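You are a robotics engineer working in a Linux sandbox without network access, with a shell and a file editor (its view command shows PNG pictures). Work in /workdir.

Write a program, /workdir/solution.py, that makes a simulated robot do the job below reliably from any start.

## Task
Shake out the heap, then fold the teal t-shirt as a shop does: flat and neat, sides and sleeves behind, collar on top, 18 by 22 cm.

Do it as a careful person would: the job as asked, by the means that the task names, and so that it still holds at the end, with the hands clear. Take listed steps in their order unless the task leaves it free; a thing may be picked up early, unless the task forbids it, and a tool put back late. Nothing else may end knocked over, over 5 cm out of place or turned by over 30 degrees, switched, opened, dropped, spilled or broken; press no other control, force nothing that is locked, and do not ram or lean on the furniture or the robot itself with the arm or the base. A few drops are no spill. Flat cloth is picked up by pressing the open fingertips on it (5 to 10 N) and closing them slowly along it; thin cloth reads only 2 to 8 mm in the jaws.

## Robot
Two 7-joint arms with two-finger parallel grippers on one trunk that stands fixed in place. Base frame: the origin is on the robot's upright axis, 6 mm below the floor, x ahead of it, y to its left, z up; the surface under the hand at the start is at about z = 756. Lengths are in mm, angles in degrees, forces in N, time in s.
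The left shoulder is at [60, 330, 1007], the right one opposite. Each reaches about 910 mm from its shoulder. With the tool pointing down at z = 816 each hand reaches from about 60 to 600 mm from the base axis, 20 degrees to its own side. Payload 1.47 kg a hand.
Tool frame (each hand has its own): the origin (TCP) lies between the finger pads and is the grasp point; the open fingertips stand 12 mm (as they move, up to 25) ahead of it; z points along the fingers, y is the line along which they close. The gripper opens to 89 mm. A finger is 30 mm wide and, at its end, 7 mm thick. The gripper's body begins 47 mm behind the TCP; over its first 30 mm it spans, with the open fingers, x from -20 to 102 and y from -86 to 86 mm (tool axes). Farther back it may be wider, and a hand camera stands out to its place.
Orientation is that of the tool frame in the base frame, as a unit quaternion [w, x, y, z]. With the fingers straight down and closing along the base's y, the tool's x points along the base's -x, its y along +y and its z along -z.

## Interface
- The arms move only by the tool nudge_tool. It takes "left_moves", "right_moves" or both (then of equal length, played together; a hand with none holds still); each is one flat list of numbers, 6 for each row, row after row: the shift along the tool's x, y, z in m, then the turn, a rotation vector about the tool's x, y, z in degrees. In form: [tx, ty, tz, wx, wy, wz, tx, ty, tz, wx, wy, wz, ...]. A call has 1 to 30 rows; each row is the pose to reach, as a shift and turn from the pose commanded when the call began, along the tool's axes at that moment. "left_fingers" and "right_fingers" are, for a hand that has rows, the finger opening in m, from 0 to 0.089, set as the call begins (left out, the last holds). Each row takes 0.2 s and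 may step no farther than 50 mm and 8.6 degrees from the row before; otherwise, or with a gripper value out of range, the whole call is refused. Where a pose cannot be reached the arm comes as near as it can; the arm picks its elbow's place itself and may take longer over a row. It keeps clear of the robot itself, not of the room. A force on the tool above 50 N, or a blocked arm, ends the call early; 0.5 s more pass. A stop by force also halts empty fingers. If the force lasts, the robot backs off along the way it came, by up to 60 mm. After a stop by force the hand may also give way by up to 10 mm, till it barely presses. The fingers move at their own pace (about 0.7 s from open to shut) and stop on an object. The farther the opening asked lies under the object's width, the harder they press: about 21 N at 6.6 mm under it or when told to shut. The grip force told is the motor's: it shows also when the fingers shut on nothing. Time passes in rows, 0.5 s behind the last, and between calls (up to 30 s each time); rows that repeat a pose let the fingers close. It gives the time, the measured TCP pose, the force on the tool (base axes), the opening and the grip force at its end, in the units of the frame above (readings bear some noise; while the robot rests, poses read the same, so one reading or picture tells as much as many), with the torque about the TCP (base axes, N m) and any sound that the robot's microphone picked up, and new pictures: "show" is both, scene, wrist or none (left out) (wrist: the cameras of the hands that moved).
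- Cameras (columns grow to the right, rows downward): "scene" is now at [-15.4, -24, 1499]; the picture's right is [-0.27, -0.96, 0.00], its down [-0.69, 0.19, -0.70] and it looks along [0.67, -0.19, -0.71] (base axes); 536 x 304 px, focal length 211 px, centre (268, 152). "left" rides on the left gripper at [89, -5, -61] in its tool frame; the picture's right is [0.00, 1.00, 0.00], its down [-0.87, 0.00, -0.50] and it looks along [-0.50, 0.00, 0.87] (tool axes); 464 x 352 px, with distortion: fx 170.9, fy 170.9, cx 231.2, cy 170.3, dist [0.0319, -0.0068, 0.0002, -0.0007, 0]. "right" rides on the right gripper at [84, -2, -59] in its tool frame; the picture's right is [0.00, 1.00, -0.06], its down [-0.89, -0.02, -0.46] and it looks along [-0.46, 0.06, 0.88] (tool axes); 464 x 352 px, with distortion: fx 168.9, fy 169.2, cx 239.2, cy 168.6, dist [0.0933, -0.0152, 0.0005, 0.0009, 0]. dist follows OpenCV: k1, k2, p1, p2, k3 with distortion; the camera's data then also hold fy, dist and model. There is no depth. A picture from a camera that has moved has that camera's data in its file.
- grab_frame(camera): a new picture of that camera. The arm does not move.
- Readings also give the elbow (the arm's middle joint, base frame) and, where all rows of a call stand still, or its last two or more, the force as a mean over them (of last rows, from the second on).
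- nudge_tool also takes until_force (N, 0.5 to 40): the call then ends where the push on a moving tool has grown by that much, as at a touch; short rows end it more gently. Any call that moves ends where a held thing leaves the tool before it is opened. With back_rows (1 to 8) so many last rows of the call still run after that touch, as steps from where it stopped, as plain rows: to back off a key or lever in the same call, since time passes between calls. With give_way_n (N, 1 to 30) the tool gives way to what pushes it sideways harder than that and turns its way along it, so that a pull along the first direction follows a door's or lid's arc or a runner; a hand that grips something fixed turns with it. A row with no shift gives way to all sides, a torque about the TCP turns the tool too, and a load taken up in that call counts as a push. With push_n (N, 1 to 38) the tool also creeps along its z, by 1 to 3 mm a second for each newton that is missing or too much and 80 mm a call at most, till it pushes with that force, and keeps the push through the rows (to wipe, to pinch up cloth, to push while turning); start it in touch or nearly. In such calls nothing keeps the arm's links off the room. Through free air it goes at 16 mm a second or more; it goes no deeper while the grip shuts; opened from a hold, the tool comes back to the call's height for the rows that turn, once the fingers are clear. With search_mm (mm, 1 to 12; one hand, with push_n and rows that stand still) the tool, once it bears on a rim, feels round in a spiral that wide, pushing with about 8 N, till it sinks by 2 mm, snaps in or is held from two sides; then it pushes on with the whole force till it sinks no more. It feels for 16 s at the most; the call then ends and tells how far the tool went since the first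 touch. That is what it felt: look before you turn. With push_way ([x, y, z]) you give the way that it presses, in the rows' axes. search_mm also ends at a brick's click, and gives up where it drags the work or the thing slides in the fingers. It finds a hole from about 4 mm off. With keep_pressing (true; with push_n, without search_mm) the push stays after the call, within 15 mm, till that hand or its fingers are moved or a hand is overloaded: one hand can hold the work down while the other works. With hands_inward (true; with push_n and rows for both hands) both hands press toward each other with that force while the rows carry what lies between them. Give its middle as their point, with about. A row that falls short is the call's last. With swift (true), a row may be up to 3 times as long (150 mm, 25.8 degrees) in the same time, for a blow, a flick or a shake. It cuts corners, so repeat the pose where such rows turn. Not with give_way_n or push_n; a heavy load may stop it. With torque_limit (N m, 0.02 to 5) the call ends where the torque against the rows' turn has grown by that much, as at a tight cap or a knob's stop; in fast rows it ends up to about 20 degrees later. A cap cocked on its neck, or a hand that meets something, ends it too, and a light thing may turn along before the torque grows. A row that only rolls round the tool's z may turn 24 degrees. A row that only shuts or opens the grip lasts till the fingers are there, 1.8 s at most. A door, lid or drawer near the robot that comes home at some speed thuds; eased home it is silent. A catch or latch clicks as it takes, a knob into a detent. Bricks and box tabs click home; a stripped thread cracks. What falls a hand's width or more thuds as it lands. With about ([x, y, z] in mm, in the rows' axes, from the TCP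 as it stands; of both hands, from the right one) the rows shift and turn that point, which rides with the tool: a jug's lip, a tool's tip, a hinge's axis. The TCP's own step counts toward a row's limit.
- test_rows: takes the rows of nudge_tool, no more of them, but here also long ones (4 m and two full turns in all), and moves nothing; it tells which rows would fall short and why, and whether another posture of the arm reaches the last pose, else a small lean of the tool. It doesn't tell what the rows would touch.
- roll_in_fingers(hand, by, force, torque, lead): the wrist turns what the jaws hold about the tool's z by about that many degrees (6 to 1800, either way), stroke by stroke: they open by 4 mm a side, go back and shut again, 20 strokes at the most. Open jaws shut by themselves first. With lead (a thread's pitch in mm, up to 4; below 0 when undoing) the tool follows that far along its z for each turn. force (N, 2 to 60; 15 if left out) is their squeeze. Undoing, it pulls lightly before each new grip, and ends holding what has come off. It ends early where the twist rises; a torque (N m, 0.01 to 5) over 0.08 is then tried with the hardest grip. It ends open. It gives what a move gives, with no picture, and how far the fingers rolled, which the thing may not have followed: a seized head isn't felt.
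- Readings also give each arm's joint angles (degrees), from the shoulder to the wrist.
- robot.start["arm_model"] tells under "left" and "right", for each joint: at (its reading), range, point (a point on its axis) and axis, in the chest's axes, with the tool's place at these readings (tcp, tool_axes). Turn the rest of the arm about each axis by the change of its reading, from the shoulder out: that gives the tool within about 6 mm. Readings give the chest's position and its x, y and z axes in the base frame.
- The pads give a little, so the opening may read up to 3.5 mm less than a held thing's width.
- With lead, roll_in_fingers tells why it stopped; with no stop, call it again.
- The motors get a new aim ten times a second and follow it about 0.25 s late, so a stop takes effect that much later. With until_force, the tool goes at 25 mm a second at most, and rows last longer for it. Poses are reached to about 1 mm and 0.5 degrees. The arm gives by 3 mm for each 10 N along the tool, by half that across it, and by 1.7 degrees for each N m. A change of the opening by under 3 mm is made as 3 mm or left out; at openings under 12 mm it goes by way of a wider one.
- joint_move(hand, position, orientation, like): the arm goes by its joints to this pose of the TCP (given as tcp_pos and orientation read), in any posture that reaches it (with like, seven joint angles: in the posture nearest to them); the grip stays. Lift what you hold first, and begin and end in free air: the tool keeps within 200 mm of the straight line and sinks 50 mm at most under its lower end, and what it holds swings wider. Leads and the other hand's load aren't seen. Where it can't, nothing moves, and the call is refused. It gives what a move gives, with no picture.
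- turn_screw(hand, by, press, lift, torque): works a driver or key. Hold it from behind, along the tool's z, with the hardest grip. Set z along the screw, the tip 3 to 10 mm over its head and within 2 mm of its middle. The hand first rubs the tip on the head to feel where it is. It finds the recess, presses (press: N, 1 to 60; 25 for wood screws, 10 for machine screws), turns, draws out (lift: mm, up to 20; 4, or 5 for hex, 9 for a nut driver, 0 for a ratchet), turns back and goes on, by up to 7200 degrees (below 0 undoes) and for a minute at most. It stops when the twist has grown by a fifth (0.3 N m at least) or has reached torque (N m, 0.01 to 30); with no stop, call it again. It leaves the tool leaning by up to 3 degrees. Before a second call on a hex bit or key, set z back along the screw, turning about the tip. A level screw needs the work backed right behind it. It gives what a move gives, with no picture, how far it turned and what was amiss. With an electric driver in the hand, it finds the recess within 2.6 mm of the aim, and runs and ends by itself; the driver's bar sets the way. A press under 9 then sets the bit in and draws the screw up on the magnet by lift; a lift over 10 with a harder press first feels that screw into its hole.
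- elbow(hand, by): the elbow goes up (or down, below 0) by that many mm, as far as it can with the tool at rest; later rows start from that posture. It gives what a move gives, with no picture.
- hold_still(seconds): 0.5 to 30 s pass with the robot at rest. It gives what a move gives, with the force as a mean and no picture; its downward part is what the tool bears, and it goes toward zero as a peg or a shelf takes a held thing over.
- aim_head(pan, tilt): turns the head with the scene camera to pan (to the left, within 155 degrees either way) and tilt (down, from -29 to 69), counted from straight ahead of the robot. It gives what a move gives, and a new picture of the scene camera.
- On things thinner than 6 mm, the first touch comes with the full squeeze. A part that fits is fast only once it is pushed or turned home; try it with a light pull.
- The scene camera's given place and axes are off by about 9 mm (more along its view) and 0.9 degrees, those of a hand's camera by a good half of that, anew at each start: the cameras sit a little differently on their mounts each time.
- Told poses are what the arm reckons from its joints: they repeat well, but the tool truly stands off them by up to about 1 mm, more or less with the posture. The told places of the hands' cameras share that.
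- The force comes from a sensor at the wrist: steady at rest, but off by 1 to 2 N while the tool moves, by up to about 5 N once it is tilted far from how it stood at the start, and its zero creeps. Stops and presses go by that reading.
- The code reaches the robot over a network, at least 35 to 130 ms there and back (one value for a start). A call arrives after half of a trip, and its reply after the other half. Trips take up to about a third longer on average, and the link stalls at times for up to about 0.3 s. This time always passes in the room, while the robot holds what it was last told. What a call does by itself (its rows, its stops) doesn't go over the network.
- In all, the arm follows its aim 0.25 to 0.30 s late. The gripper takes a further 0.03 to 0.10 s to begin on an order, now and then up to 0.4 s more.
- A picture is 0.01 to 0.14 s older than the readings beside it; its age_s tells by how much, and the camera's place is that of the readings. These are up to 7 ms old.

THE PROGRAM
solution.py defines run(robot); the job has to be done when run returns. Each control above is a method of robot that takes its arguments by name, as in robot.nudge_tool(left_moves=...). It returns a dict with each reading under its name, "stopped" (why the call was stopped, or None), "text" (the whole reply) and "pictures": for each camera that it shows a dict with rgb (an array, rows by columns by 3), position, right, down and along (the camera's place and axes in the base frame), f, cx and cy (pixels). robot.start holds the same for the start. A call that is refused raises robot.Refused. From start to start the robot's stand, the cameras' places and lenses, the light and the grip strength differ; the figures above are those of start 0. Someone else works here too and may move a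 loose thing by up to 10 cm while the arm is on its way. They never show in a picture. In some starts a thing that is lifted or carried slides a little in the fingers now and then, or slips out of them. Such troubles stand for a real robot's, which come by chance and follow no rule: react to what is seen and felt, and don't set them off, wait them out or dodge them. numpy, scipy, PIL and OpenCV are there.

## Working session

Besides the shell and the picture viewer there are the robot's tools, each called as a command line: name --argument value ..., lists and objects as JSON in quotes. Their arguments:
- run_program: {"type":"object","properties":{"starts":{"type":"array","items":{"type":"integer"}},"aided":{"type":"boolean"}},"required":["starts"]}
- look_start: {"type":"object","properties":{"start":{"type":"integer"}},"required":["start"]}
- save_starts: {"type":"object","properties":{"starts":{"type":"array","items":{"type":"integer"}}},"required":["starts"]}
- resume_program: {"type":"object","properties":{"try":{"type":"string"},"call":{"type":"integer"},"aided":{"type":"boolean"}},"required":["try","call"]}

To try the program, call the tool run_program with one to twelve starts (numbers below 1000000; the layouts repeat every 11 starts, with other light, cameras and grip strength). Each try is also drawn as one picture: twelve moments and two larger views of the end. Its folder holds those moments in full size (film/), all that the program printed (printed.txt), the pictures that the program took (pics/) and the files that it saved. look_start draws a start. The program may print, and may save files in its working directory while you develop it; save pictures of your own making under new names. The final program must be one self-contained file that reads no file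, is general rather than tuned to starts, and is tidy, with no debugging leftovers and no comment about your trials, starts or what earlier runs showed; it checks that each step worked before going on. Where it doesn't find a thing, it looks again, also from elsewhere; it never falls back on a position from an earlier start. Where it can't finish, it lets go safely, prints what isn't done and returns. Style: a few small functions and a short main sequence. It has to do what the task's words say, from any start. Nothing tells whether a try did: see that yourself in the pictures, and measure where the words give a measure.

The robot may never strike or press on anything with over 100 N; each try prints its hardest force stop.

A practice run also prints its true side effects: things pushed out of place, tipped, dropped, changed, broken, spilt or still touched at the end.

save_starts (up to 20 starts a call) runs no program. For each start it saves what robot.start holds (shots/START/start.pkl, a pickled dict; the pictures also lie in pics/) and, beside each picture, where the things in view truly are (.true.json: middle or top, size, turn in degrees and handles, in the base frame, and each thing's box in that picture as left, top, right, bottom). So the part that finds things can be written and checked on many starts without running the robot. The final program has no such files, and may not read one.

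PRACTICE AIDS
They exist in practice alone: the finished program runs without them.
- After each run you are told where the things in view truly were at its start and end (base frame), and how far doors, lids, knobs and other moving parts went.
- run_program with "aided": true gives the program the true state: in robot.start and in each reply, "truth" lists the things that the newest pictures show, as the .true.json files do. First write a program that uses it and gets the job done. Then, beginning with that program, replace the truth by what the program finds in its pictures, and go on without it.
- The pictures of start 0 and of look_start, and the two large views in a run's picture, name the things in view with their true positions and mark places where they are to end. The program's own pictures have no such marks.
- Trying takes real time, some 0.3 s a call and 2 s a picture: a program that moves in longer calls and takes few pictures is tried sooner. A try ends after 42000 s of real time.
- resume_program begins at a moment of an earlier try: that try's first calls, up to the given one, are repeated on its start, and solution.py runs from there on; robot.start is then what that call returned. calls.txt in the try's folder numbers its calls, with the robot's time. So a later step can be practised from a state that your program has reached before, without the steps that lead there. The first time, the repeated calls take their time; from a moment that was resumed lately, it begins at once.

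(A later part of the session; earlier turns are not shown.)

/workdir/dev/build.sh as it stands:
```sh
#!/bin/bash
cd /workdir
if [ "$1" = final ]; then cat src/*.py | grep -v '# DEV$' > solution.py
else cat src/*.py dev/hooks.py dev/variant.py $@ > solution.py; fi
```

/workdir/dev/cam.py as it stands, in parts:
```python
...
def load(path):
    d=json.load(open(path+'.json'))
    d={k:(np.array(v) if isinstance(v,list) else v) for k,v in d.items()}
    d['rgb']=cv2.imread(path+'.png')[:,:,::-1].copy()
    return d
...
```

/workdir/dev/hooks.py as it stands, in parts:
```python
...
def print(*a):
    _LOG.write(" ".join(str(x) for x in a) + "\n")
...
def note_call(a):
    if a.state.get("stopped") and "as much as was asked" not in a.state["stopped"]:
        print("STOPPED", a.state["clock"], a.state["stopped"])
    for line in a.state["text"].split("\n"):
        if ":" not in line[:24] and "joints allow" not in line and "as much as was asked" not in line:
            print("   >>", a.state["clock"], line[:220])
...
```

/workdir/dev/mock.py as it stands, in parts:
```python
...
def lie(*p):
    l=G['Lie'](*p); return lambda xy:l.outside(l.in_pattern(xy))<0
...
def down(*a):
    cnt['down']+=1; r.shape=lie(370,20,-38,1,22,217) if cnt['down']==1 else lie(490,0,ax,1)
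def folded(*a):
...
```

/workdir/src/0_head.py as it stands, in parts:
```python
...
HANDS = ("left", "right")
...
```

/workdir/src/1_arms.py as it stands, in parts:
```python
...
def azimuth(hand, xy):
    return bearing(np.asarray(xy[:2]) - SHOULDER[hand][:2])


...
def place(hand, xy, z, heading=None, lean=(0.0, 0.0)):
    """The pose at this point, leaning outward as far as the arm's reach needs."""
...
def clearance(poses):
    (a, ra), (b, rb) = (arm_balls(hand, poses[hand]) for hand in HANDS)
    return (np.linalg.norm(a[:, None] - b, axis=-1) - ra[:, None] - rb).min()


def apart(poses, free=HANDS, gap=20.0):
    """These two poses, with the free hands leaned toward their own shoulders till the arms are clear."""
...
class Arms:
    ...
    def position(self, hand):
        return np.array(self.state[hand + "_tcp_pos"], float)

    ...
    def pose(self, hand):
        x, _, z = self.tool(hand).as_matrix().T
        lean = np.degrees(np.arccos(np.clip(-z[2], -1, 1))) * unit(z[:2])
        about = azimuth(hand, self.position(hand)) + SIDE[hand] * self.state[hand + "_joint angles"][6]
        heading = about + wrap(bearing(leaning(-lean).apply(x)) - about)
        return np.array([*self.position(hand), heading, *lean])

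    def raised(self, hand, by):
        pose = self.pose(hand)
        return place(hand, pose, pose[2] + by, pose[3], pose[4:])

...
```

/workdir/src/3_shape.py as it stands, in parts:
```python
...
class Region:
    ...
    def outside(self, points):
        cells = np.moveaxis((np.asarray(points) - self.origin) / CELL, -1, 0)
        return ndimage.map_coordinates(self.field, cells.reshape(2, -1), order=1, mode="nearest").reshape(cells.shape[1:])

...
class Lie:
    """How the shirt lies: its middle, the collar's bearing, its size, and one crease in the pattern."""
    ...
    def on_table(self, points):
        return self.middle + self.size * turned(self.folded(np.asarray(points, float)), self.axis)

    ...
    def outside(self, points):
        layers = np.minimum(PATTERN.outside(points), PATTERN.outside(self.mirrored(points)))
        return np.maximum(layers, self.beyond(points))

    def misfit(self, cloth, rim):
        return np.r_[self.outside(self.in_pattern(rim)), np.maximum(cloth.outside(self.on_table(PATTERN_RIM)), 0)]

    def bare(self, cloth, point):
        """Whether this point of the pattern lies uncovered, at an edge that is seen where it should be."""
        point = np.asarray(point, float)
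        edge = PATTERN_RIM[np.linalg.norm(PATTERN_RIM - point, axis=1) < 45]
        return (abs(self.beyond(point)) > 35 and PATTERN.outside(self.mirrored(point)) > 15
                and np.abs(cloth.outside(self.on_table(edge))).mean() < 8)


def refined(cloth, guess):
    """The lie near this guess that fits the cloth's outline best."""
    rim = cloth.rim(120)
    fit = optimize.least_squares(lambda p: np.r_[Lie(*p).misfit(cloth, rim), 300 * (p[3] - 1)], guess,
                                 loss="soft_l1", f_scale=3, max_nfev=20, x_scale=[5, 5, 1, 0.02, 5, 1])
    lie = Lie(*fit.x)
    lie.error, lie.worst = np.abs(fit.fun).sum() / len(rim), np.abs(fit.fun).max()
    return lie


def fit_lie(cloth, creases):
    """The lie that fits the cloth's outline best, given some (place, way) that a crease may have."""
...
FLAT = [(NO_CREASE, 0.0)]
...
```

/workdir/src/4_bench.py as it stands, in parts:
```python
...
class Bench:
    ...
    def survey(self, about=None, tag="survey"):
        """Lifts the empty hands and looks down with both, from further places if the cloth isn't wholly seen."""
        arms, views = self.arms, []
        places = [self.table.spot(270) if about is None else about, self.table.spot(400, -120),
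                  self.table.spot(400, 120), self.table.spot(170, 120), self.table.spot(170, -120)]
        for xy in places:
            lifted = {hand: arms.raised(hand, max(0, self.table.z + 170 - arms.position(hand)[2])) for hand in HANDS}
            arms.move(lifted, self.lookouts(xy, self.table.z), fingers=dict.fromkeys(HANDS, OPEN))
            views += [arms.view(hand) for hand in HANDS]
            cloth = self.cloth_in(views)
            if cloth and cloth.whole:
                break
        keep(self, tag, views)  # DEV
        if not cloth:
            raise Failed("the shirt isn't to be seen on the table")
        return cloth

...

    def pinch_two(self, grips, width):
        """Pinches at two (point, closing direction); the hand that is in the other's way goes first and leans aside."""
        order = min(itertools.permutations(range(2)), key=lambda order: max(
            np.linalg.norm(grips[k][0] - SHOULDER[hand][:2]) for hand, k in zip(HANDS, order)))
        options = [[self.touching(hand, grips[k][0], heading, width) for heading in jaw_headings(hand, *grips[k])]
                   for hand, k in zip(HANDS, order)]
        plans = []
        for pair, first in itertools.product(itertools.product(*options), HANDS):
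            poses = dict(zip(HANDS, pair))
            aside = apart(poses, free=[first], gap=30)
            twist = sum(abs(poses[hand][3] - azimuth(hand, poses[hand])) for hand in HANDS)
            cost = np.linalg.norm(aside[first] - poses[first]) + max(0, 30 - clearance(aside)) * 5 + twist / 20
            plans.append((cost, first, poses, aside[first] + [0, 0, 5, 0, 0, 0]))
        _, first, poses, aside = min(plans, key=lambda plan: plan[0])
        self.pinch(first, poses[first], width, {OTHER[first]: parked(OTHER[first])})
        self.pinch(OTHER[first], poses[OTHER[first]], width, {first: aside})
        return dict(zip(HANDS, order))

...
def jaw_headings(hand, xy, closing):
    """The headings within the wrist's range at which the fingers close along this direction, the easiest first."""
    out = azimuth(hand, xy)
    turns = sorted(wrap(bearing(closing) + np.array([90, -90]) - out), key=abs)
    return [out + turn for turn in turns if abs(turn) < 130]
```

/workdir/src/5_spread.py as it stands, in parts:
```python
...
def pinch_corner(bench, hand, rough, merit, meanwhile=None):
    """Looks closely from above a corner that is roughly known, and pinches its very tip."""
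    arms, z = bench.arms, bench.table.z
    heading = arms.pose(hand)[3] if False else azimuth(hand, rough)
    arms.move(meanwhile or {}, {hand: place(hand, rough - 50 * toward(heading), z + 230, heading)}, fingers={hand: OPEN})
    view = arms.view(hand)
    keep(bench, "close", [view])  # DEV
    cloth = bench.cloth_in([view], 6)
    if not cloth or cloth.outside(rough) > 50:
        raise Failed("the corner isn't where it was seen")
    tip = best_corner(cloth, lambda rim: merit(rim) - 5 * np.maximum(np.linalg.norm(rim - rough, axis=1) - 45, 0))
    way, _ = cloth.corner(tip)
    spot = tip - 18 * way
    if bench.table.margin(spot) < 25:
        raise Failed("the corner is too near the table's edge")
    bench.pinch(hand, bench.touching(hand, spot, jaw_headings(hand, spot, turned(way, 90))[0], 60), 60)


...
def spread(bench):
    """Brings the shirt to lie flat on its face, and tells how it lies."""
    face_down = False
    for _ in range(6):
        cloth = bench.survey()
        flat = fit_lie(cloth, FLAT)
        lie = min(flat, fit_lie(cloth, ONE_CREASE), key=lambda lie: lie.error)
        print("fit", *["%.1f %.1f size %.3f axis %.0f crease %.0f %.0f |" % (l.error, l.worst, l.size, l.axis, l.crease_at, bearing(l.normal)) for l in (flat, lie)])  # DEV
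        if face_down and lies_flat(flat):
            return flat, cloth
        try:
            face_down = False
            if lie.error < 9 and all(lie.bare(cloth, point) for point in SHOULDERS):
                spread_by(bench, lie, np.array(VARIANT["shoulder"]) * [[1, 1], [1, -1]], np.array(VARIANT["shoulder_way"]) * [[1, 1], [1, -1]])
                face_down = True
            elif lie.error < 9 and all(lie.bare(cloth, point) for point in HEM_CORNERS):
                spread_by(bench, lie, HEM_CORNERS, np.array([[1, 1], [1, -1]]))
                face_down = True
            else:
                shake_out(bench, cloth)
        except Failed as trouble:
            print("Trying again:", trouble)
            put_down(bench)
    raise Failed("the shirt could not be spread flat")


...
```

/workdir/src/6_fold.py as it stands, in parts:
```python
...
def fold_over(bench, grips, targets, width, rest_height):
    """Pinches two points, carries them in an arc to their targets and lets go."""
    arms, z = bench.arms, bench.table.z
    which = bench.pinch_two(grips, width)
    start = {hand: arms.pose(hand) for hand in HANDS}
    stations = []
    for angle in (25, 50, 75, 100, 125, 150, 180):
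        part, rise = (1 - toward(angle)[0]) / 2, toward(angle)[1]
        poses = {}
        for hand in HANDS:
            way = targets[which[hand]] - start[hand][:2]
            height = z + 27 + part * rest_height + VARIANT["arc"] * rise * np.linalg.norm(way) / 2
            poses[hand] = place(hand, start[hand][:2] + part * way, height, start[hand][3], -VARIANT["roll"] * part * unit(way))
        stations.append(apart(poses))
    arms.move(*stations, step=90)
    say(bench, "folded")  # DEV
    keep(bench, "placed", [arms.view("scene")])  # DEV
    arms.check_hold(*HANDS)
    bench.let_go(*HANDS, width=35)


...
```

View /workdir/dev/m.png

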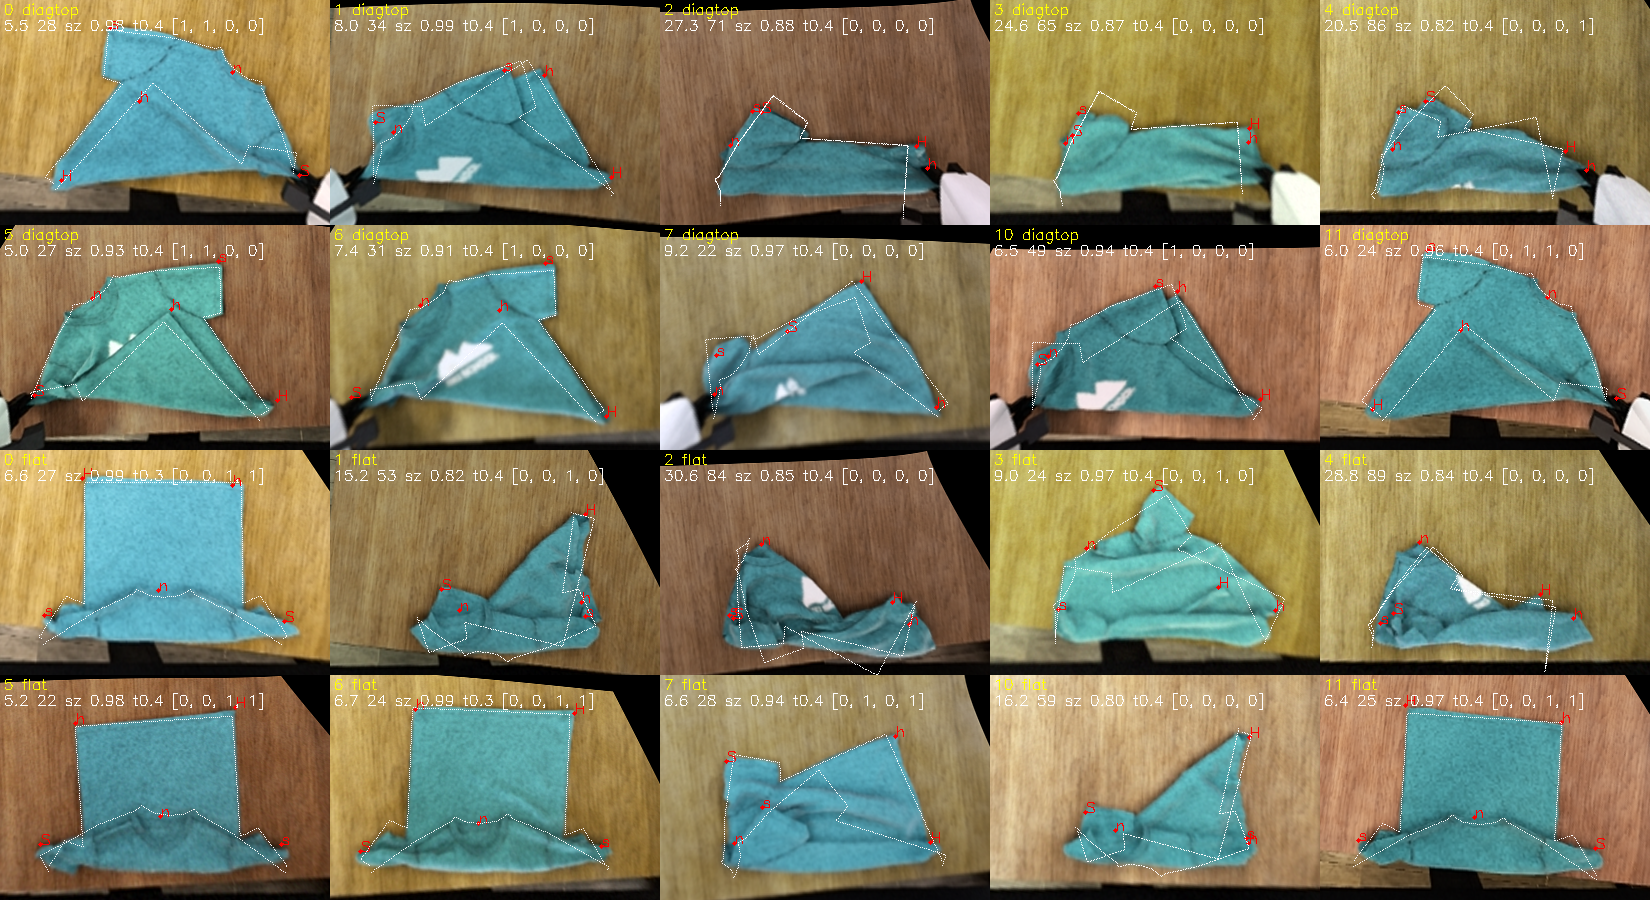

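```bash
cd /workdir && python3 - <<'EOF'
import pickle
s=pickle.load(open('shots/0/start.pkl','rb'))
m=s['arm_model']
for h in ['left','right']:
    print(h,type(m[h]), m[h].keys() if isinstance(m[h],dict) else '')
    js=m[h]['joints'] if isinstance(m[h],dict) and 'joints' in m[h] else m[h]
    for j in js:
        print(j)
print(s.keys())
EOF
cat shots/0/pics/*scene.true.json | head -60; tail -20 runs/004_start5/printed.txt
```

```text
left <class 'dict'> dict_keys(['at', 'range', 'point', 'axis', 'slides', 'tcp', 'tool_axes'])
at
range
point
axis
slides
tcp
tool_axes
right <class 'dict'> dict_keys(['at', 'range', 'point', 'axis', 'slides', 'tcp', 'tool_axes'])
at
range
point
axis
slides
tcp
tool_axes
dict_keys(['stopped', 'text', 'clock', 'left_tcp_pos', 'left_orientation', 'left_wrist_force', 'left_ft_torque', 'left_width', 'left_finger_force', 'left_joint angles', 'left_elbow', 'right_tcp_pos', 'right_orientation', 'right_wrist_force', 'right_ft_torque', 'right_width', 'right_finger_force', 'right_joint angles', 'right_elbow', 'chest position', 'chest axes', 'head pan, tilt', 'pictures', 'arm_model'])
{"time_s": 0.0, "things": [{"name": "teal t-shirt", "centre": [614.0, -243.0, 793.0], "corners": [[527.0, -181.0, 777.0], [603.0, -326.0, 757.0], [698.0, -307.0, 798.0], [657.0, -146.0, 761.0]], "top_z": 875.0, "own_corners": [[540.0, -202.0, 757.0], [579.0, -228.0, 758.0], [669.0, -261.0, 757.0], [576.0, -170.0, 757.0]], "lies_open": 0.17, "neck": [630.0, -207.0, 757.0], "box": [257, 141, 298, 177]}]}
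```

```bash
cd /workdir && python3 - <<'EOF'
import pickle
s=pickle.load(open('shots/0/start.pkl','rb'))
m=s['arm_model']
for h in ['left','right']:
    print(h,m[h]['at'],m[h]['range'])
EOF
grep -h -E "SHORT|short" runs/00[45]*/log.txt | sort | uniq | head -20
```

```text
left [63.28, -27.31, -24.46, 119.8, -11.1, 85.45, -137.85] [[-175.0, 175.0], [-116.0, 118.0], [-175.0, 175.0], [-3.0, 181.0], [-175.0, 175.0], [-95.0, 178.0], [-175.0, 175.0]]
right [60.96, -31.44, -23.12, 119.57, -11.83, 89.8, -139.04] [[-175.0, 175.0], [-116.0, 118.0], [-175.0, 175.0], [-3.0, 181.0], [-175.0, 175.0], [-95.0, 178.0], [-175.0, 175.0]]
short left [ -1. -30. -10.  -1.  -1.   3.] [44.0, -4.1, -0.8, 89.1, -9.2, 27.9, 7.5]
short left [ -4. -28.  -8.  -1.  -0.   2.] [52.0, -5.7, -8.5, 92.3, -10.4, 25.6, 8.2]
short left [ 0. -6. -4. -0. -0.  0.] [65.8, -8.4, -22.8, 93.9, -9.4, 24.5, 6.2]
short left [ 1. -8. -5. -0. -1.  0.] [60.9, -7.8, -18.4, 93.9, -7.3, 24.3, 4.8]
short left [ 4. -3. -5. -1. -1.  0.] [35.6, -7.8, 4.3, 94.7, 2.2, 23.7, -2.0]
short left [ 4. -6. 20. -1.  0. -5.] [38.0, 48.6, 6.3, 74.7, -1.3, 52.9, -61.0]
short left [ 6. -4. 22. -1.  0. -5.] [45.2, 49.3, -3.5, 74.3, 7.5, 53.5, -68.9]
short left [-2.  1.  8.  0.  1. -0.] [52.9, -9.1, -11.3, 95.4, -5.5, 22.7, 3.8]
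short left [-2.  2.  6.  0.  1. -1.] [57.2, -9.2, -15.1, 94.5, -6.4, 23.6, 4.3]
short left [-2.  2.  7.  0.  1. -0.] [41.4, -8.7, -1.0, 93.8, -0.8, 24.1, 0.6]
short left [-2.  2.  7.  0.  1. -0.] [50.1, -8.5, -8.8, 93.2, -4.2, 24.6, 2.9]
short left [-3.  1.  7. -0.  0. -1.] [33.4, -8.3, 6.3, 92.3, 2.8, 25.4, -2.0]
short left [-3.  2.  8. -0.  1. -1.] [43.7, -8.5, -3.0, 93.3, -1.3, 24.5, 0.6]
short left [-4.  1. -5.  0. -0.  0.] [16.7, 5.2, -13.8, 141.3, 1.5, 34.0, -68.1]
short left [-5.  5. -3.  0. -1.  0.] [41.9, 7.8, -39.0, 141.1, 8.1, 34.0, -73.6]
short left [-7.  6. -4.  0. -1.  1.] [34.4, 7.7, -31.6, 141.7, 6.5, 32.8, -72.4]
short right [ 0. -6. -2.  0.  0. -0.] [34.1, 7.2, -31.6, 140.8, 6.1, 33.3, -72.6]
short right [-1. -3.  7.  0.  1.  0.] [54.0, -9.3, -12.4, 95.4, -5.0, 22.9, 3.0]
short right [-2. -2.  7. -0.  0.  1.] [53.4, -9.0, -11.8, 94.3, -4.8, 23.8, 3.3]
short right [-2. -2.  7. -0.  1.  0.] [61.0, -9.1, -18.6, 93.6, -8.5, 24.1, 5.9]
```

```bash
cd /workdir && python3 - <<'EOF'
import re
def sub(f,a,b,n=1):
    s=open(f).read(); assert s.count(a)>=1,(f,a); open(f,'w').write(s.replace(a,b) if n==0 else s.replace(a,b,n))
sub('src/3_shape.py',"np.abs(cloth.outside(self.on_table(edge))).mean() < 8)","np.abs(cloth.outside(self.on_table(edge))).mean() < 13)")
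sub('src/3_shape.py',"""    fit = optimize.least_squares(lambda p: np.r_[Lie(*p).misfit(cloth, rim), 300 * (p[3] - 1)], guess,
                                 loss="soft_l1", f_scale=3, max_nfev=20, x_scale=[5, 5, 1, 0.02, 5, 1])
""","""    bounds = np.array([[-np.inf] * 6, [np.inf] * 6])
    bounds[:, 3] = 0.9, 1.1
    fit = optimize.least_squares(lambda p: np.r_[Lie(*p).misfit(cloth, rim), 300 * (p[3] - 1)], guess, bounds=bounds,
                                 loss="soft_l1", f_scale=3, max_nfev=20, x_scale=[5, 5, 1, 0.02, 5, 1])
""")
sub('src/4_bench.py',"if abs(turn) < 130]","if abs(turn) < 155]")
sub('src/4_bench.py',"def pinch_two(self, grips, width):","def pinch_two(self, grips, width, targets=None):")
sub('src/4_bench.py',"""            plans.append((cost,""","""            if targets is not None:
                ends = {hand: place(hand, targets[k], poses[hand][2], poses[hand][3]) for hand, k in zip(HANDS, order)}
                cost += max(0, 20 - clearance(apart(ends))) * 5 + sum(
                    np.linalg.norm(apart(ends)[hand] - ends[hand]) + 5 * max(0, abs(ends[hand][3] - azimuth(hand, ends[hand])) - 160)
                    for hand in HANDS)
            plans.append((cost,""")
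sub('src/6_fold.py',"which = bench.pinch_two(grips, width)","which = bench.pinch_two(grips, width, targets)")
sub('src/5_spread.py',"    heading = arms.pose(hand)[3] if False else azimuth(hand, rough)\n","    heading = azimuth(hand, rough)\n")
sub('src/4_bench.py',"""            lifted = {hand: arms.raised(hand, max(0, self.table.z + 170 - arms.position(hand)[2])) for hand in HANDS}
""","""            lifted = apart({hand: arms.raised(hand, max(0, self.table.z + 170 - arms.position(hand)[2])) for hand in HANDS})
""")
sub('dev/hooks.py','''        if ":" not in line[:24] and''','''        if line and ":" not in line[:24] and''')
sub('dev/mock.py',"lie(370,20,-38,1,22,217)","lie(420,-20,-38,1,66,222)")
# dev time limit
sub('src/5_spread.py',"        flat = fit_lie(cloth, FLAT)\n","        flat = fit_lie(cloth, FLAT)\n")
sub('src/5_spread.py',"        try:\n            face_down = False\n","        if bench.arms.state['clock'] > 170: break  # DEV\n        try:\n            face_down = False\n")
EOF
dev/build.sh && for f in 0 1; do for s in 0 7; do python3 dev/mock.py $s $f | grep -E "TIGHT|J7|fit|Not|Try|end|SHORT" | cut -c1-200; echo; done; done
```

```text
fit 173.0 297.2 size 0.900 axis 10 crease 1000 0 | 86.2 204.7 size 0.900 axis 188 crease -1 -98 |
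fit 52.4 105.6 size 0.900 axis 54 crease 1000 0 | 1.5 8.1 size 0.982 axis 321 crease 66 -137 |
fit 2.4 5.6 size 0.984 axis 360 crease 1000 0 | 2.3 7.5 size 0.985 axis 0 crease 208 104 |
end (array([386.59587997,   1.6442704 ]), np.float64(220.0090633055741), np.float64(176.78390690095756))

fit 170.1 287.7 size 0.900 axis 11 crease 1000 0 | 82.9 208.5 size 0.900 axis 80 crease -6 90 |
fit 51.2 105.2 size 0.900 axis 55 crease 1000 0 | 0.9 6.5 size 0.991 axis 322 crease 64 -138 |
fit 0.8 2.8 size 0.991 axis 360 crease 1000 0 | 0.8 2.8 size 0.991 axis 360 crease 1000 0 |
end (array([3.85069445e+02, 3.05619423e-02]), np.float64(218.23408498847317), np.float64(176.29935055196694))

fit 173.0 297.2 size 0.900 axis 10 crease 1000 0 | 86.2 204.7 size 0.900 axis 188 crease -1 -98 |
fit 52.4 105.6 size 0.900 axis 54 crease 1000 0 | 1.5 8.1 size 0.982 axis 321 crease 66 -137 |
fit 3.0 6.1 size 0.985 axis 180 crease 1000 0 | 3.0 5.5 size 0.985 axis 180 crease 233 118 |
end (array([596.0366708 ,   0.82533022]), np.float64(216.61309615210342), np.float64(169.61625952191682))

fit 170.1 287.7 size 0.900 axis 11 crease 1000 0 | 82.9 208.5 size 0.900 axis 80 crease -6 90 |
fit 51.2 105.2 size 0.900 axis 55 crease 1000 0 | 0.9 6.5 size 0.991 axis 322 crease 64 -138 |
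fit 0.8 3.4 size 0.989 axis 180 crease 1000 0 | 0.8 3.4 size 0.989 axis 180 crease 1000 0 |
end (array([5.94999498e+02, 3.00075572e-03]), np.float64(218.08300057154867), np.float64(176.00898100401486))
```

run_program --starts '[0,1,2,3,4,5,6,7,8,9,10,11]' --aided true

```text
start 0: the program crashed; ended at 14 s after 14 calls; force stops 0; side effects: none; picture: runs/006_start0/film.png
truly, at the start (base frame, mm): teal t-shirt middle [614.0, -243.0, 793.0], its own corners (two of the hem, then the upper outer ends) [[540.0, -202.0, 757.0], [579.0, -228.0, 758.0], [669.0, -261.0, 757.0], [576.0, -170.0, 757.0]], the middle of its top edge [630.0, -207.0, 757.0], 17% lying open
truly, at the end (base frame, mm): teal t-shirt middle [614.0, -243.0, 793.0], its own corners (two of the hem, then the upper outer ends) [[540.0, -202.0, 757.0], [579.0, -228.0, 758.0], [669.0, -261.0, 757.0], [576.0, -170.0, 757.0]], the middle of its top edge [630.0, -207.0, 757.0], 17% lying open
Traceback (most recent call last):
  File "solution.py", line 868, in run
    fold(bench, *spread(bench))
                 ~~~~~~^^^^^^^
  File "solution.py", line 766, in spread
    shake_out(bench, cloth)
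    ~~~~~~~~~^^^^^^^^^^^^^^
  File "solution.py", line 699, in shake_out
    arms, hand = bench.arms, pick_up(bench, cloth)
                             ~~~~~~~^^^^^^^^^^^^^^
  File "solution.py", line 632, in pick_up
    pinch_corner(bench, hand, rough, merit, {OTHER[hand]: parked(OTHER[hand])})
    ~~~~~~~~~~~~^^^^^^^^^^^^^^^^^^^^^^^^^^^^^^^^^^^^^^^^^^^^^^^^^^^^^^^^^^^^^^^
  File "solution.py", line 609, in pinch_corner
    keep(bench, "close", [view])  # DEV
    ~~~~^^^^^^^^^^^^^^^^^^^^^^^^
  File "solution.py", line 885, in keep
    print(f"KEEP {_N[0]:02d}_{tag} t {s['clock']}", [(t["lies_open"], t["top_z"]) for t in s.get("truth") or []])
                                                      ~^^^^^^^^^^^^^
KeyError: 'lies_open'

start 1: the program crashed; ended at 15 s after 14 calls; force stops 0; side effects: none; picture: runs/006_start1/film.png
truly, at the start (base frame, mm): teal t-shirt middle [576.0, -271.0, 787.0], its own corners (two of the hem, then the upper outer ends) [[495.0, -270.0, 755.0], [567.0, -265.0, 755.0], [610.0, -376.0, 755.0], [528.0, -190.0, 755.0]], the middle of its top edge [659.0, -303.0, 757.0], 20% lying open
truly, at the end (base frame, mm): teal t-shirt middle [576.0, -271.0, 787.0], its own corners (two of the hem, then the upper outer ends) [[495.0, -270.0, 755.0], [567.0, -265.0, 755.0], [610.0, -376.0, 755.0], [528.0, -190.0, 755.0]], the middle of its top edge [659.0, -303.0, 757.0], 20% lying open; blue model chapel middle [950.0, -398.0, 835.0], turned 84.0 degrees; yellow model bakery middle [962.0, -286.0, 824.0], turned 84.0 degrees
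Traceback (most recent call last):
  File "solution.py", line 868, in run
    fold(bench, *spread(bench))
                 ~~~~~~^^^^^^^
  File "solution.py", line 766, in spread
    shake_out(bench, cloth)
    ~~~~~~~~~^^^^^^^^^^^^^^
  File "solution.py", line 699, in shake_out
    arms, hand = bench.arms, pick_up(bench, cloth)
                             ~~~~~~~^^^^^^^^^^^^^^
  File "solution.py", line 632, in pick_up
    pinch_corner(bench, hand, rough, merit, {OTHER[hand]: parked(OTHER[hand])})
    ~~~~~~~~~~~~^^^^^^^^^^^^^^^^^^^^^^^^^^^^^^^^^^^^^^^^^^^^^^^^^^^^^^^^^^^^^^^
  File "solution.py", line 609, in pinch_corner
    keep(bench, "close", [view])  # DEV
    ~~~~^^^^^^^^^^^^^^^^^^^^^^^^
  File "solution.py", line 885, in keep
    print(f"KEEP {_N[0]:02d}_{tag} t {s['clock']}", [(t["lies_open"], t["top_z"]) for t in s.get("truth") or []])
                                                      ~^^^^^^^^^^^^^
KeyError: 'lies_open'

start 2: the program crashed; ended at 16 s after 14 calls; force stops 0; side effects: none; picture: runs/006_start2/film.png
truly, at the start (base frame, mm): teal t-shirt middle [616.0, -117.0, 785.0], its own corners (two of the hem, then the upper outer ends) [[536.0, -133.0, 753.0], [606.0, -112.0, 753.0], [673.0, -211.0, 753.0], [550.0, -49.0, 753.0]], the middle of its top edge [703.0, -129.0, 755.0], 20% lying open
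truly, at the end (base frame, mm): teal t-shirt middle [616.0, -117.0, 785.0], its own corners (two of the hem, then the upper outer ends) [[536.0, -133.0, 753.0], [606.0, -112.0, 753.0], [673.0, -211.0, 753.0], [550.0, -49.0, 753.0]], the middle of its top edge [703.0, -129.0, 755.0], 20% lying open; blue model chapel middle [1008.0, -155.0, 834.0], turned 97.0 degrees; yellow model bakery middle [995.0, -42.0, 822.0], turned 97.0 degrees
Traceback (most recent call last):
  File "solution.py", line 868, in run
    fold(bench, *spread(bench))
                 ~~~~~~^^^^^^^
  File "solution.py", line 766, in spread
    shake_out(bench, cloth)
    ~~~~~~~~~^^^^^^^^^^^^^^
  File "solution.py", line 699, in shake_out
    arms, hand = bench.arms, pick_up(bench, cloth)
                             ~~~~~~~^^^^^^^^^^^^^^
  File "solution.py", line 632, in pick_up
    pinch_corner(bench, hand, rough, merit, {OTHER[hand]: parked(OTHER[hand])})
    ~~~~~~~~~~~~^^^^^^^^^^^^^^^^^^^^^^^^^^^^^^^^^^^^^^^^^^^^^^^^^^^^^^^^^^^^^^^
  File "solution.py", line 609, in pinch_corner
    keep(bench, "close", [view])  # DEV
    ~~~~^^^^^^^^^^^^^^^^^^^^^^^^
  File "solution.py", line 885, in keep
    print(f"KEEP {_N[0]:02d}_{tag} t {s['clock']}", [(t["lies_open"], t["top_z"]) for t in s.get("truth") or []])
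                                                      ~^^^^^^^^^^^^^
KeyError: 'lies_open'

start 3: the program crashed; ended at 16 s after 14 calls; force stops 0; side effects: none; picture: runs/006_start3/film.png
truly, at the start (base frame, mm): teal t-shirt middle [616.0, -201.0, 790.0], its own corners (two of the hem, then the upper outer ends) [[535.0, -198.0, 758.0], [607.0, -194.0, 758.0], [650.0, -306.0, 758.0], [568.0, -119.0, 758.0]], the middle of its top edge [698.0, -233.0, 760.0], 20% lying open
truly, at the end (base frame, mm): teal t-shirt middle [616.0, -201.0, 790.0], its own corners (two of the hem, then the upper outer ends) [[535.0, -198.0, 758.0], [607.0, -194.0, 758.0], [650.0, -306.0, 758.0], [568.0, -119.0, 758.0]], the middle of its top edge [698.0, -233.0, 760.0], 20% lying open; blue model chapel middle [989.0, -328.0, 838.0], turned 83.0 degrees; yellow model bakery middle [1002.0, -216.0, 827.0], turned 83.0 degrees
Traceback (most recent call last):
  File "solution.py", line 868, in run
    fold(bench, *spread(bench))
                 ~~~~~~^^^^^^^
  File "solution.py", line 766, in spread
    shake_out(bench, cloth)
    ~~~~~~~~~^^^^^^^^^^^^^^
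  File "solution.py", line 699, in shake_out
    arms, hand = bench.arms, pick_up(bench, cloth)
                             ~~~~~~~^^^^^^^^^^^^^^
  File "solution.py", line 632, in pick_up
    pinch_corner(bench, hand, rough, merit, {OTHER[hand]: parked(OTHER[hand])})
    ~~~~~~~~~~~~^^^^^^^^^^^^^^^^^^^^^^^^^^^^^^^^^^^^^^^^^^^^^^^^^^^^^^^^^^^^^^^
  File "solution.py", line 609, in pinch_corner
    keep(bench, "close", [view])  # DEV
    ~~~~^^^^^^^^^^^^^^^^^^^^^^^^
  File "solution.py", line 885, in keep
    print(f"KEEP {_N[0]:02d}_{tag} t {s['clock']}", [(t["lies_open"], t["top_z"]) for t in s.get("truth") or []])
                                                      ~^^^^^^^^^^^^^
KeyError: 'lies_open'

start 4: the program crashed; ended at 16 s after 14 calls; force stops 0; side effects: none; picture: runs/006_start4/film.png
truly, at the start (base frame, mm): teal t-shirt middle [600.0, -184.0, 792.0], its own corners (two of the hem, then the upper outer ends) [[519.0, -192.0, 760.0], [590.0, -179.0, 760.0], [646.0, -284.0, 760.0], [542.0, -109.0, 760.0]], the middle of its top edge [685.0, -206.0, 762.0], 20% lying open
truly, at the end (base frame, mm): teal t-shirt middle [600.0, -184.0, 792.0], its own corners (two of the hem, then the upper outer ends) [[519.0, -192.0, 760.0], [590.0, -179.0, 760.0], [646.0, -284.0, 760.0], [542.0, -109.0, 760.0]], the middle of its top edge [685.0, -206.0, 762.0], 20% lying open; blue model chapel middle [985.0, -266.0, 841.0], turned 90.0 degrees; yellow model bakery middle [985.0, -153.0, 829.0], turned 90.0 degrees
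Traceback (most recent call last):
  File "solution.py", line 868, in run
    fold(bench, *spread(bench))
                 ~~~~~~^^^^^^^
  File "solution.py", line 766, in spread
    shake_out(bench, cloth)
    ~~~~~~~~~^^^^^^^^^^^^^^
  File "solution.py", line 699, in shake_out
    arms, hand = bench.arms, pick_up(bench, cloth)
                             ~~~~~~~^^^^^^^^^^^^^^
  File "solution.py", line 632, in pick_up
    pinch_corner(bench, hand, rough, merit, {OTHER[hand]: parked(OTHER[hand])})
    ~~~~~~~~~~~~^^^^^^^^^^^^^^^^^^^^^^^^^^^^^^^^^^^^^^^^^^^^^^^^^^^^^^^^^^^^^^^
  File "solution.py", line 609, in pinch_corner
    keep(bench, "close", [view])  # DEV
    ~~~~^^^^^^^^^^^^^^^^^^^^^^^^
  File "solution.py", line 885, in keep
    print(f"KEEP {_N[0]:02d}_{tag} t {s['clock']}", [(t["lies_open"], t["top_z"]) for t in s.get("truth") or []])
                                                      ~^^^^^^^^^^^^^
KeyError: 'lies_open'

start 5: the program ran to its end; ended at 148 s after 95 calls; force stops 0; side effects: none; picture: runs/006_start5/film.png
truly, at the start (base frame, mm): teal t-shirt middle [609.0, -190.0, 780.0], its own corners (two of the hem, then the upper outer ends) [[690.0, -179.0, 748.0], [619.0, -195.0, 748.0], [559.0, -92.0, 748.0], [670.0, -263.0, 748.0]], the middle of its top edge [523.0, -172.0, 750.0], 20% lying open
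truly, at the end (base frame, mm): teal t-shirt middle [523.0, 19.0, 752.0], its own corners (two of the hem, then the upper outer ends) [[665.0, 176.0, 756.0], [707.0, -104.0, 781.0], [422.0, -151.0, 748.0], [406.0, 147.0, 748.0]], the middle of its top edge [326.0, 6.0, 749.0], 83% lying open

start 6: the program ran to its end; ended at 191 s after 115 calls; force stops 0; side effects: none; picture: runs/006_start6/film.png
truly, at the start (base frame, mm): teal t-shirt middle [602.0, -182.0, 780.0], its own corners (two of the hem, then the upper outer ends) [[682.0, -170.0, 748.0], [612.0, -187.0, 748.0], [551.0, -84.0, 748.0], [663.0, -254.0, 748.0]], the middle of its top edge [516.0, -164.0, 750.0], 20% lying open
truly, at the end (base frame, mm): teal t-shirt middle [394.0, -13.0, 753.0], its own corners (two of the hem, then the upper outer ends) [[327.0, 265.0, 749.0], [509.0, 50.0, 758.0], [367.0, -264.0, 758.0], [562.0, 89.0, 748.0]], the middle of its top edge [470.0, -154.0, 748.0], 54% lying open

start 7: the program crashed; ended at 15 s after 14 calls; force stops 0; side effects: none; picture: runs/006_start7/film.png
truly, at the start (base frame, mm): teal t-shirt middle [602.0, -129.0, 782.0], its own corners (two of the hem, then the upper outer ends) [[523.0, -144.0, 751.0], [592.0, -125.0, 751.0], [658.0, -225.0, 750.0], [539.0, -60.0, 750.0]], the middle of its top edge [690.0, -143.0, 752.0], 20% lying open
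truly, at the end (base frame, mm): teal t-shirt middle [602.0, -129.0, 782.0], its own corners (two of the hem, then the upper outer ends) [[523.0, -144.0, 751.0], [592.0, -125.0, 751.0], [658.0, -225.0, 750.0], [539.0, -60.0, 750.0]], the middle of its top edge [690.0, -143.0, 752.0], 20% lying open; blue model chapel middle [994.0, -176.0, 831.0], turned 96.0 degrees; yellow model bakery middle [983.0, -63.0, 819.0], turned 96.0 degrees
Traceback (most recent call last):
  File "solution.py", line 868, in run
    fold(bench, *spread(bench))
                 ~~~~~~^^^^^^^
  File "solution.py", line 766, in spread
    shake_out(bench, cloth)
    ~~~~~~~~~^^^^^^^^^^^^^^
  File "solution.py", line 699, in shake_out
    arms, hand = bench.arms, pick_up(bench, cloth)
                             ~~~~~~~^^^^^^^^^^^^^^
  File "solution.py", line 632, in pick_up
    pinch_corner(bench, hand, rough, merit, {OTHER[hand]: parked(OTHER[hand])})
    ~~~~~~~~~~~~^^^^^^^^^^^^^^^^^^^^^^^^^^^^^^^^^^^^^^^^^^^^^^^^^^^^^^^^^^^^^^^
  File "solution.py", line 609, in pinch_corner
    keep(bench, "close", [view])  # DEV
    ~~~~^^^^^^^^^^^^^^^^^^^^^^^^
  File "solution.py", line 885, in keep
    print(f"KEEP {_N[0]:02d}_{tag} t {s['clock']}", [(t["lies_open"], t["top_z"]) for t in s.get("truth") or []])
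                                                      ~^^^^^^^^^^^^^
KeyError: 'lies_open'

start 8: the program crashed; ended at 154 s after 82 calls; force stops 0; side effects: ski tee is still touched; picture: runs/006_start8/film.png
truly, at the start (base frame, mm): teal t-shirt middle [572.0, -233.0, 788.0], its own corners (two of the hem, then the upper outer ends) [[653.0, -230.0, 756.0], [581.0, -239.0, 756.0], [532.0, -130.0, 756.0], [624.0, -311.0, 756.0]], the middle of its top edge [488.0, -205.0, 758.0], 20% lying open
truly, at the end (base frame, mm): teal t-shirt middle [480.0, -4.0, 761.0], its own corners (two of the hem, then the upper outer ends) [[716.0, 118.0, 757.0], [691.0, -111.0, 781.0], [382.0, -4.0, 777.0], [391.0, 202.0, 769.0]], the middle of its top edge [282.0, -28.0, 757.0], 73% lying open; black light hub middle [974.0, -48.0, 789.0], turned 86.0 degrees; yellow model bakery middle [965.0, -210.0, 825.0], turned 86.0 degrees; blue model chapel middle [958.0, -323.0, 837.0], turned 86.0 degrees; red model lodge middle [984.0, 113.0, 827.0], turned 86.0 degrees; brown project board middle [1080.0, -55.0, 774.0], turned 86.0 degrees; white plug middle [1071.0, -84.0, 770.0], turned 86.0 degrees; white plug middle [1064.0, -200.0, 770.0], turned 86.0 degrees
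Traceback (most recent call last):
  File "solution.py", line 868, in run
    fold(bench, *spread(bench))
    ~~~~^^^^^^^^^^^^^^^^^^^^^^^
  File "solution.py", line 853, in fold
    fold_side(bench, lie, cloth, 1, WIDTH / 2)
    ~~~~~~~~~^^^^^^^^^^^^^^^^^^^^^^^^^^^^^^^^^
  File "solution.py", line 823, in fold_side
    fold_over(bench, grips, targets, VARIANT["fold_width"], 14)
    ~~~~~~~~~^^^^^^^^^^^^^^^^^^^^^^^^^^^^^^^^^^^^^^^^^^^^^^^^^^
  File "solution.py", line 807, in fold_over
    keep(bench, "placed", [arms.view("scene")])  # DEV
    ~~~~^^^^^^^^^^^^^^^^^^^^^^^^^^^^^^^^^^^^^^^
  File "solution.py", line 885, in keep
    print(f"KEEP {_N[0]:02d}_{tag} t {s['clock']}", [(t["lies_open"], t["top_z"]) for t in s.get("truth") or []])
                                                      ~^^^^^^^^^^^^^
KeyError: 'lies_open'

start 9: the program ran to its end; ended at 157 s after 92 calls; force stops 0; side effects: none; picture: runs/006_start9/film.png
truly, at the start (base frame, mm): teal t-shirt middle [561.0, -248.0, 780.0], its own corners (two of the hem, then the upper outer ends) [[642.0, -248.0, 748.0], [570.0, -255.0, 748.0], [524.0, -144.0, 748.0], [611.0, -328.0, 748.0]], the middle of its top edge [478.0, -218.0, 750.0], 20% lying open
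truly, at the end (base frame, mm): teal t-shirt middle [442.0, -41.0, 752.0], its own corners (two of the hem, then the upper outer ends) [[680.0, 105.0, 759.0], [656.0, -208.0, 758.0], [357.0, -215.0, 748.0], [375.0, 148.0, 748.0]], the middle of its top edge [244.0, -31.0, 748.0], 89% lying open

start 10: the program crashed; ended at 16 s after 14 calls; force stops 0; side effects: none; picture: runs/006_start10/film.png
truly, at the start (base frame, mm): teal t-shirt middle [593.0, -212.0, 785.0], its own corners (two of the hem, then the upper outer ends) [[512.0, -217.0, 753.0], [584.0, -206.0, 753.0], [636.0, -314.0, 753.0], [538.0, -135.0, 753.0]], the middle of its top edge [678.0, -237.0, 755.0], 20% lying open
truly, at the end (base frame, mm): teal t-shirt middle [593.0, -212.0, 785.0], its own corners (two of the hem, then the upper outer ends) [[512.0, -217.0, 753.0], [584.0, -206.0, 753.0], [636.0, -314.0, 753.0], [538.0, -135.0, 753.0]], the middle of its top edge [678.0, -237.0, 755.0], 20% lying open; blue model chapel middle [976.0, -307.0, 833.0], turned 88.0 degrees; yellow model bakery middle [979.0, -194.0, 822.0], turned 88.0 degrees
Traceback (most recent call last):
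  File "solution.py", line 868, in run
    fold(bench, *spread(bench))
                 ~~~~~~^^^^^^^
  File "solution.py", line 766, in spread
    shake_out(bench, cloth)
    ~~~~~~~~~^^^^^^^^^^^^^^
  File "solution.py", line 699, in shake_out
    arms, hand = bench.arms, pick_up(bench, cloth)
                             ~~~~~~~^^^^^^^^^^^^^^
  File "solution.py", line 632, in pick_up
    pinch_corner(bench, hand, rough, merit, {OTHER[hand]: parked(OTHER[hand])})
    ~~~~~~~~~~~~^^^^^^^^^^^^^^^^^^^^^^^^^^^^^^^^^^^^^^^^^^^^^^^^^^^^^^^^^^^^^^^
  File "solution.py", line 609, in pinch_corner
    keep(bench, "close", [view])  # DEV
    ~~~~^^^^^^^^^^^^^^^^^^^^^^^^
  File "solution.py", line 885, in keep
    print(f"KEEP {_N[0]:02d}_{tag} t {s['clock']}", [(t["lies_open"], t["top_z"]) for t in s.get("truth") or []])
                                                      ~^^^^^^^^^^^^^
KeyError: 'lies_open'

start 11: the program crashed; ended at 14 s after 14 calls; force stops 0; side effects: none; picture: runs/006_start11/film.png
truly, at the start (base frame, mm): teal t-shirt middle [615.0, -243.0, 793.0], its own corners (two of the hem, then the upper outer ends) [[541.0, -202.0, 757.0], [579.0, -228.0, 758.0], [669.0, -261.0, 757.0], [576.0, -170.0, 757.0]], the middle of its top edge [630.0, -207.0, 757.0], 17% lying open
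truly, at the end (base frame, mm): teal t-shirt middle [615.0, -243.0, 793.0], its own corners (two of the hem, then the upper outer ends) [[541.0, -202.0, 757.0], [579.0, -228.0, 758.0], [669.0, -261.0, 757.0], [576.0, -170.0, 757.0]], the middle of its top edge [630.0, -207.0, 757.0], 17% lying open
Traceback (most recent call last):
  File "solution.py", line 868, in run
    fold(bench, *spread(bench))
                 ~~~~~~^^^^^^^
  File "solution.py", line 766, in spread
    shake_out(bench, cloth)
    ~~~~~~~~~^^^^^^^^^^^^^^
  File "solution.py", line 699, in shake_out
    arms, hand = bench.arms, pick_up(bench, cloth)
                             ~~~~~~~^^^^^^^^^^^^^^
  File "solution.py", line 632, in pick_up
    pinch_corner(bench, hand, rough, merit, {OTHER[hand]: parked(OTHER[hand])})
    ~~~~~~~~~~~~^^^^^^^^^^^^^^^^^^^^^^^^^^^^^^^^^^^^^^^^^^^^^^^^^^^^^^^^^^^^^^^
  File "solution.py", line 609, in pinch_corner
    keep(bench, "close", [view])  # DEV
    ~~~~^^^^^^^^^^^^^^^^^^^^^^^^
  File "solution.py", line 885, in keep
    print(f"KEEP {_N[0]:02d}_{tag} t {s['clock']}", [(t["lies_open"], t["top_z"]) for t in s.get("truth") or []])
                                                      ~^^^^^^^^^^^^^
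KeyError: 'lies_open'
```

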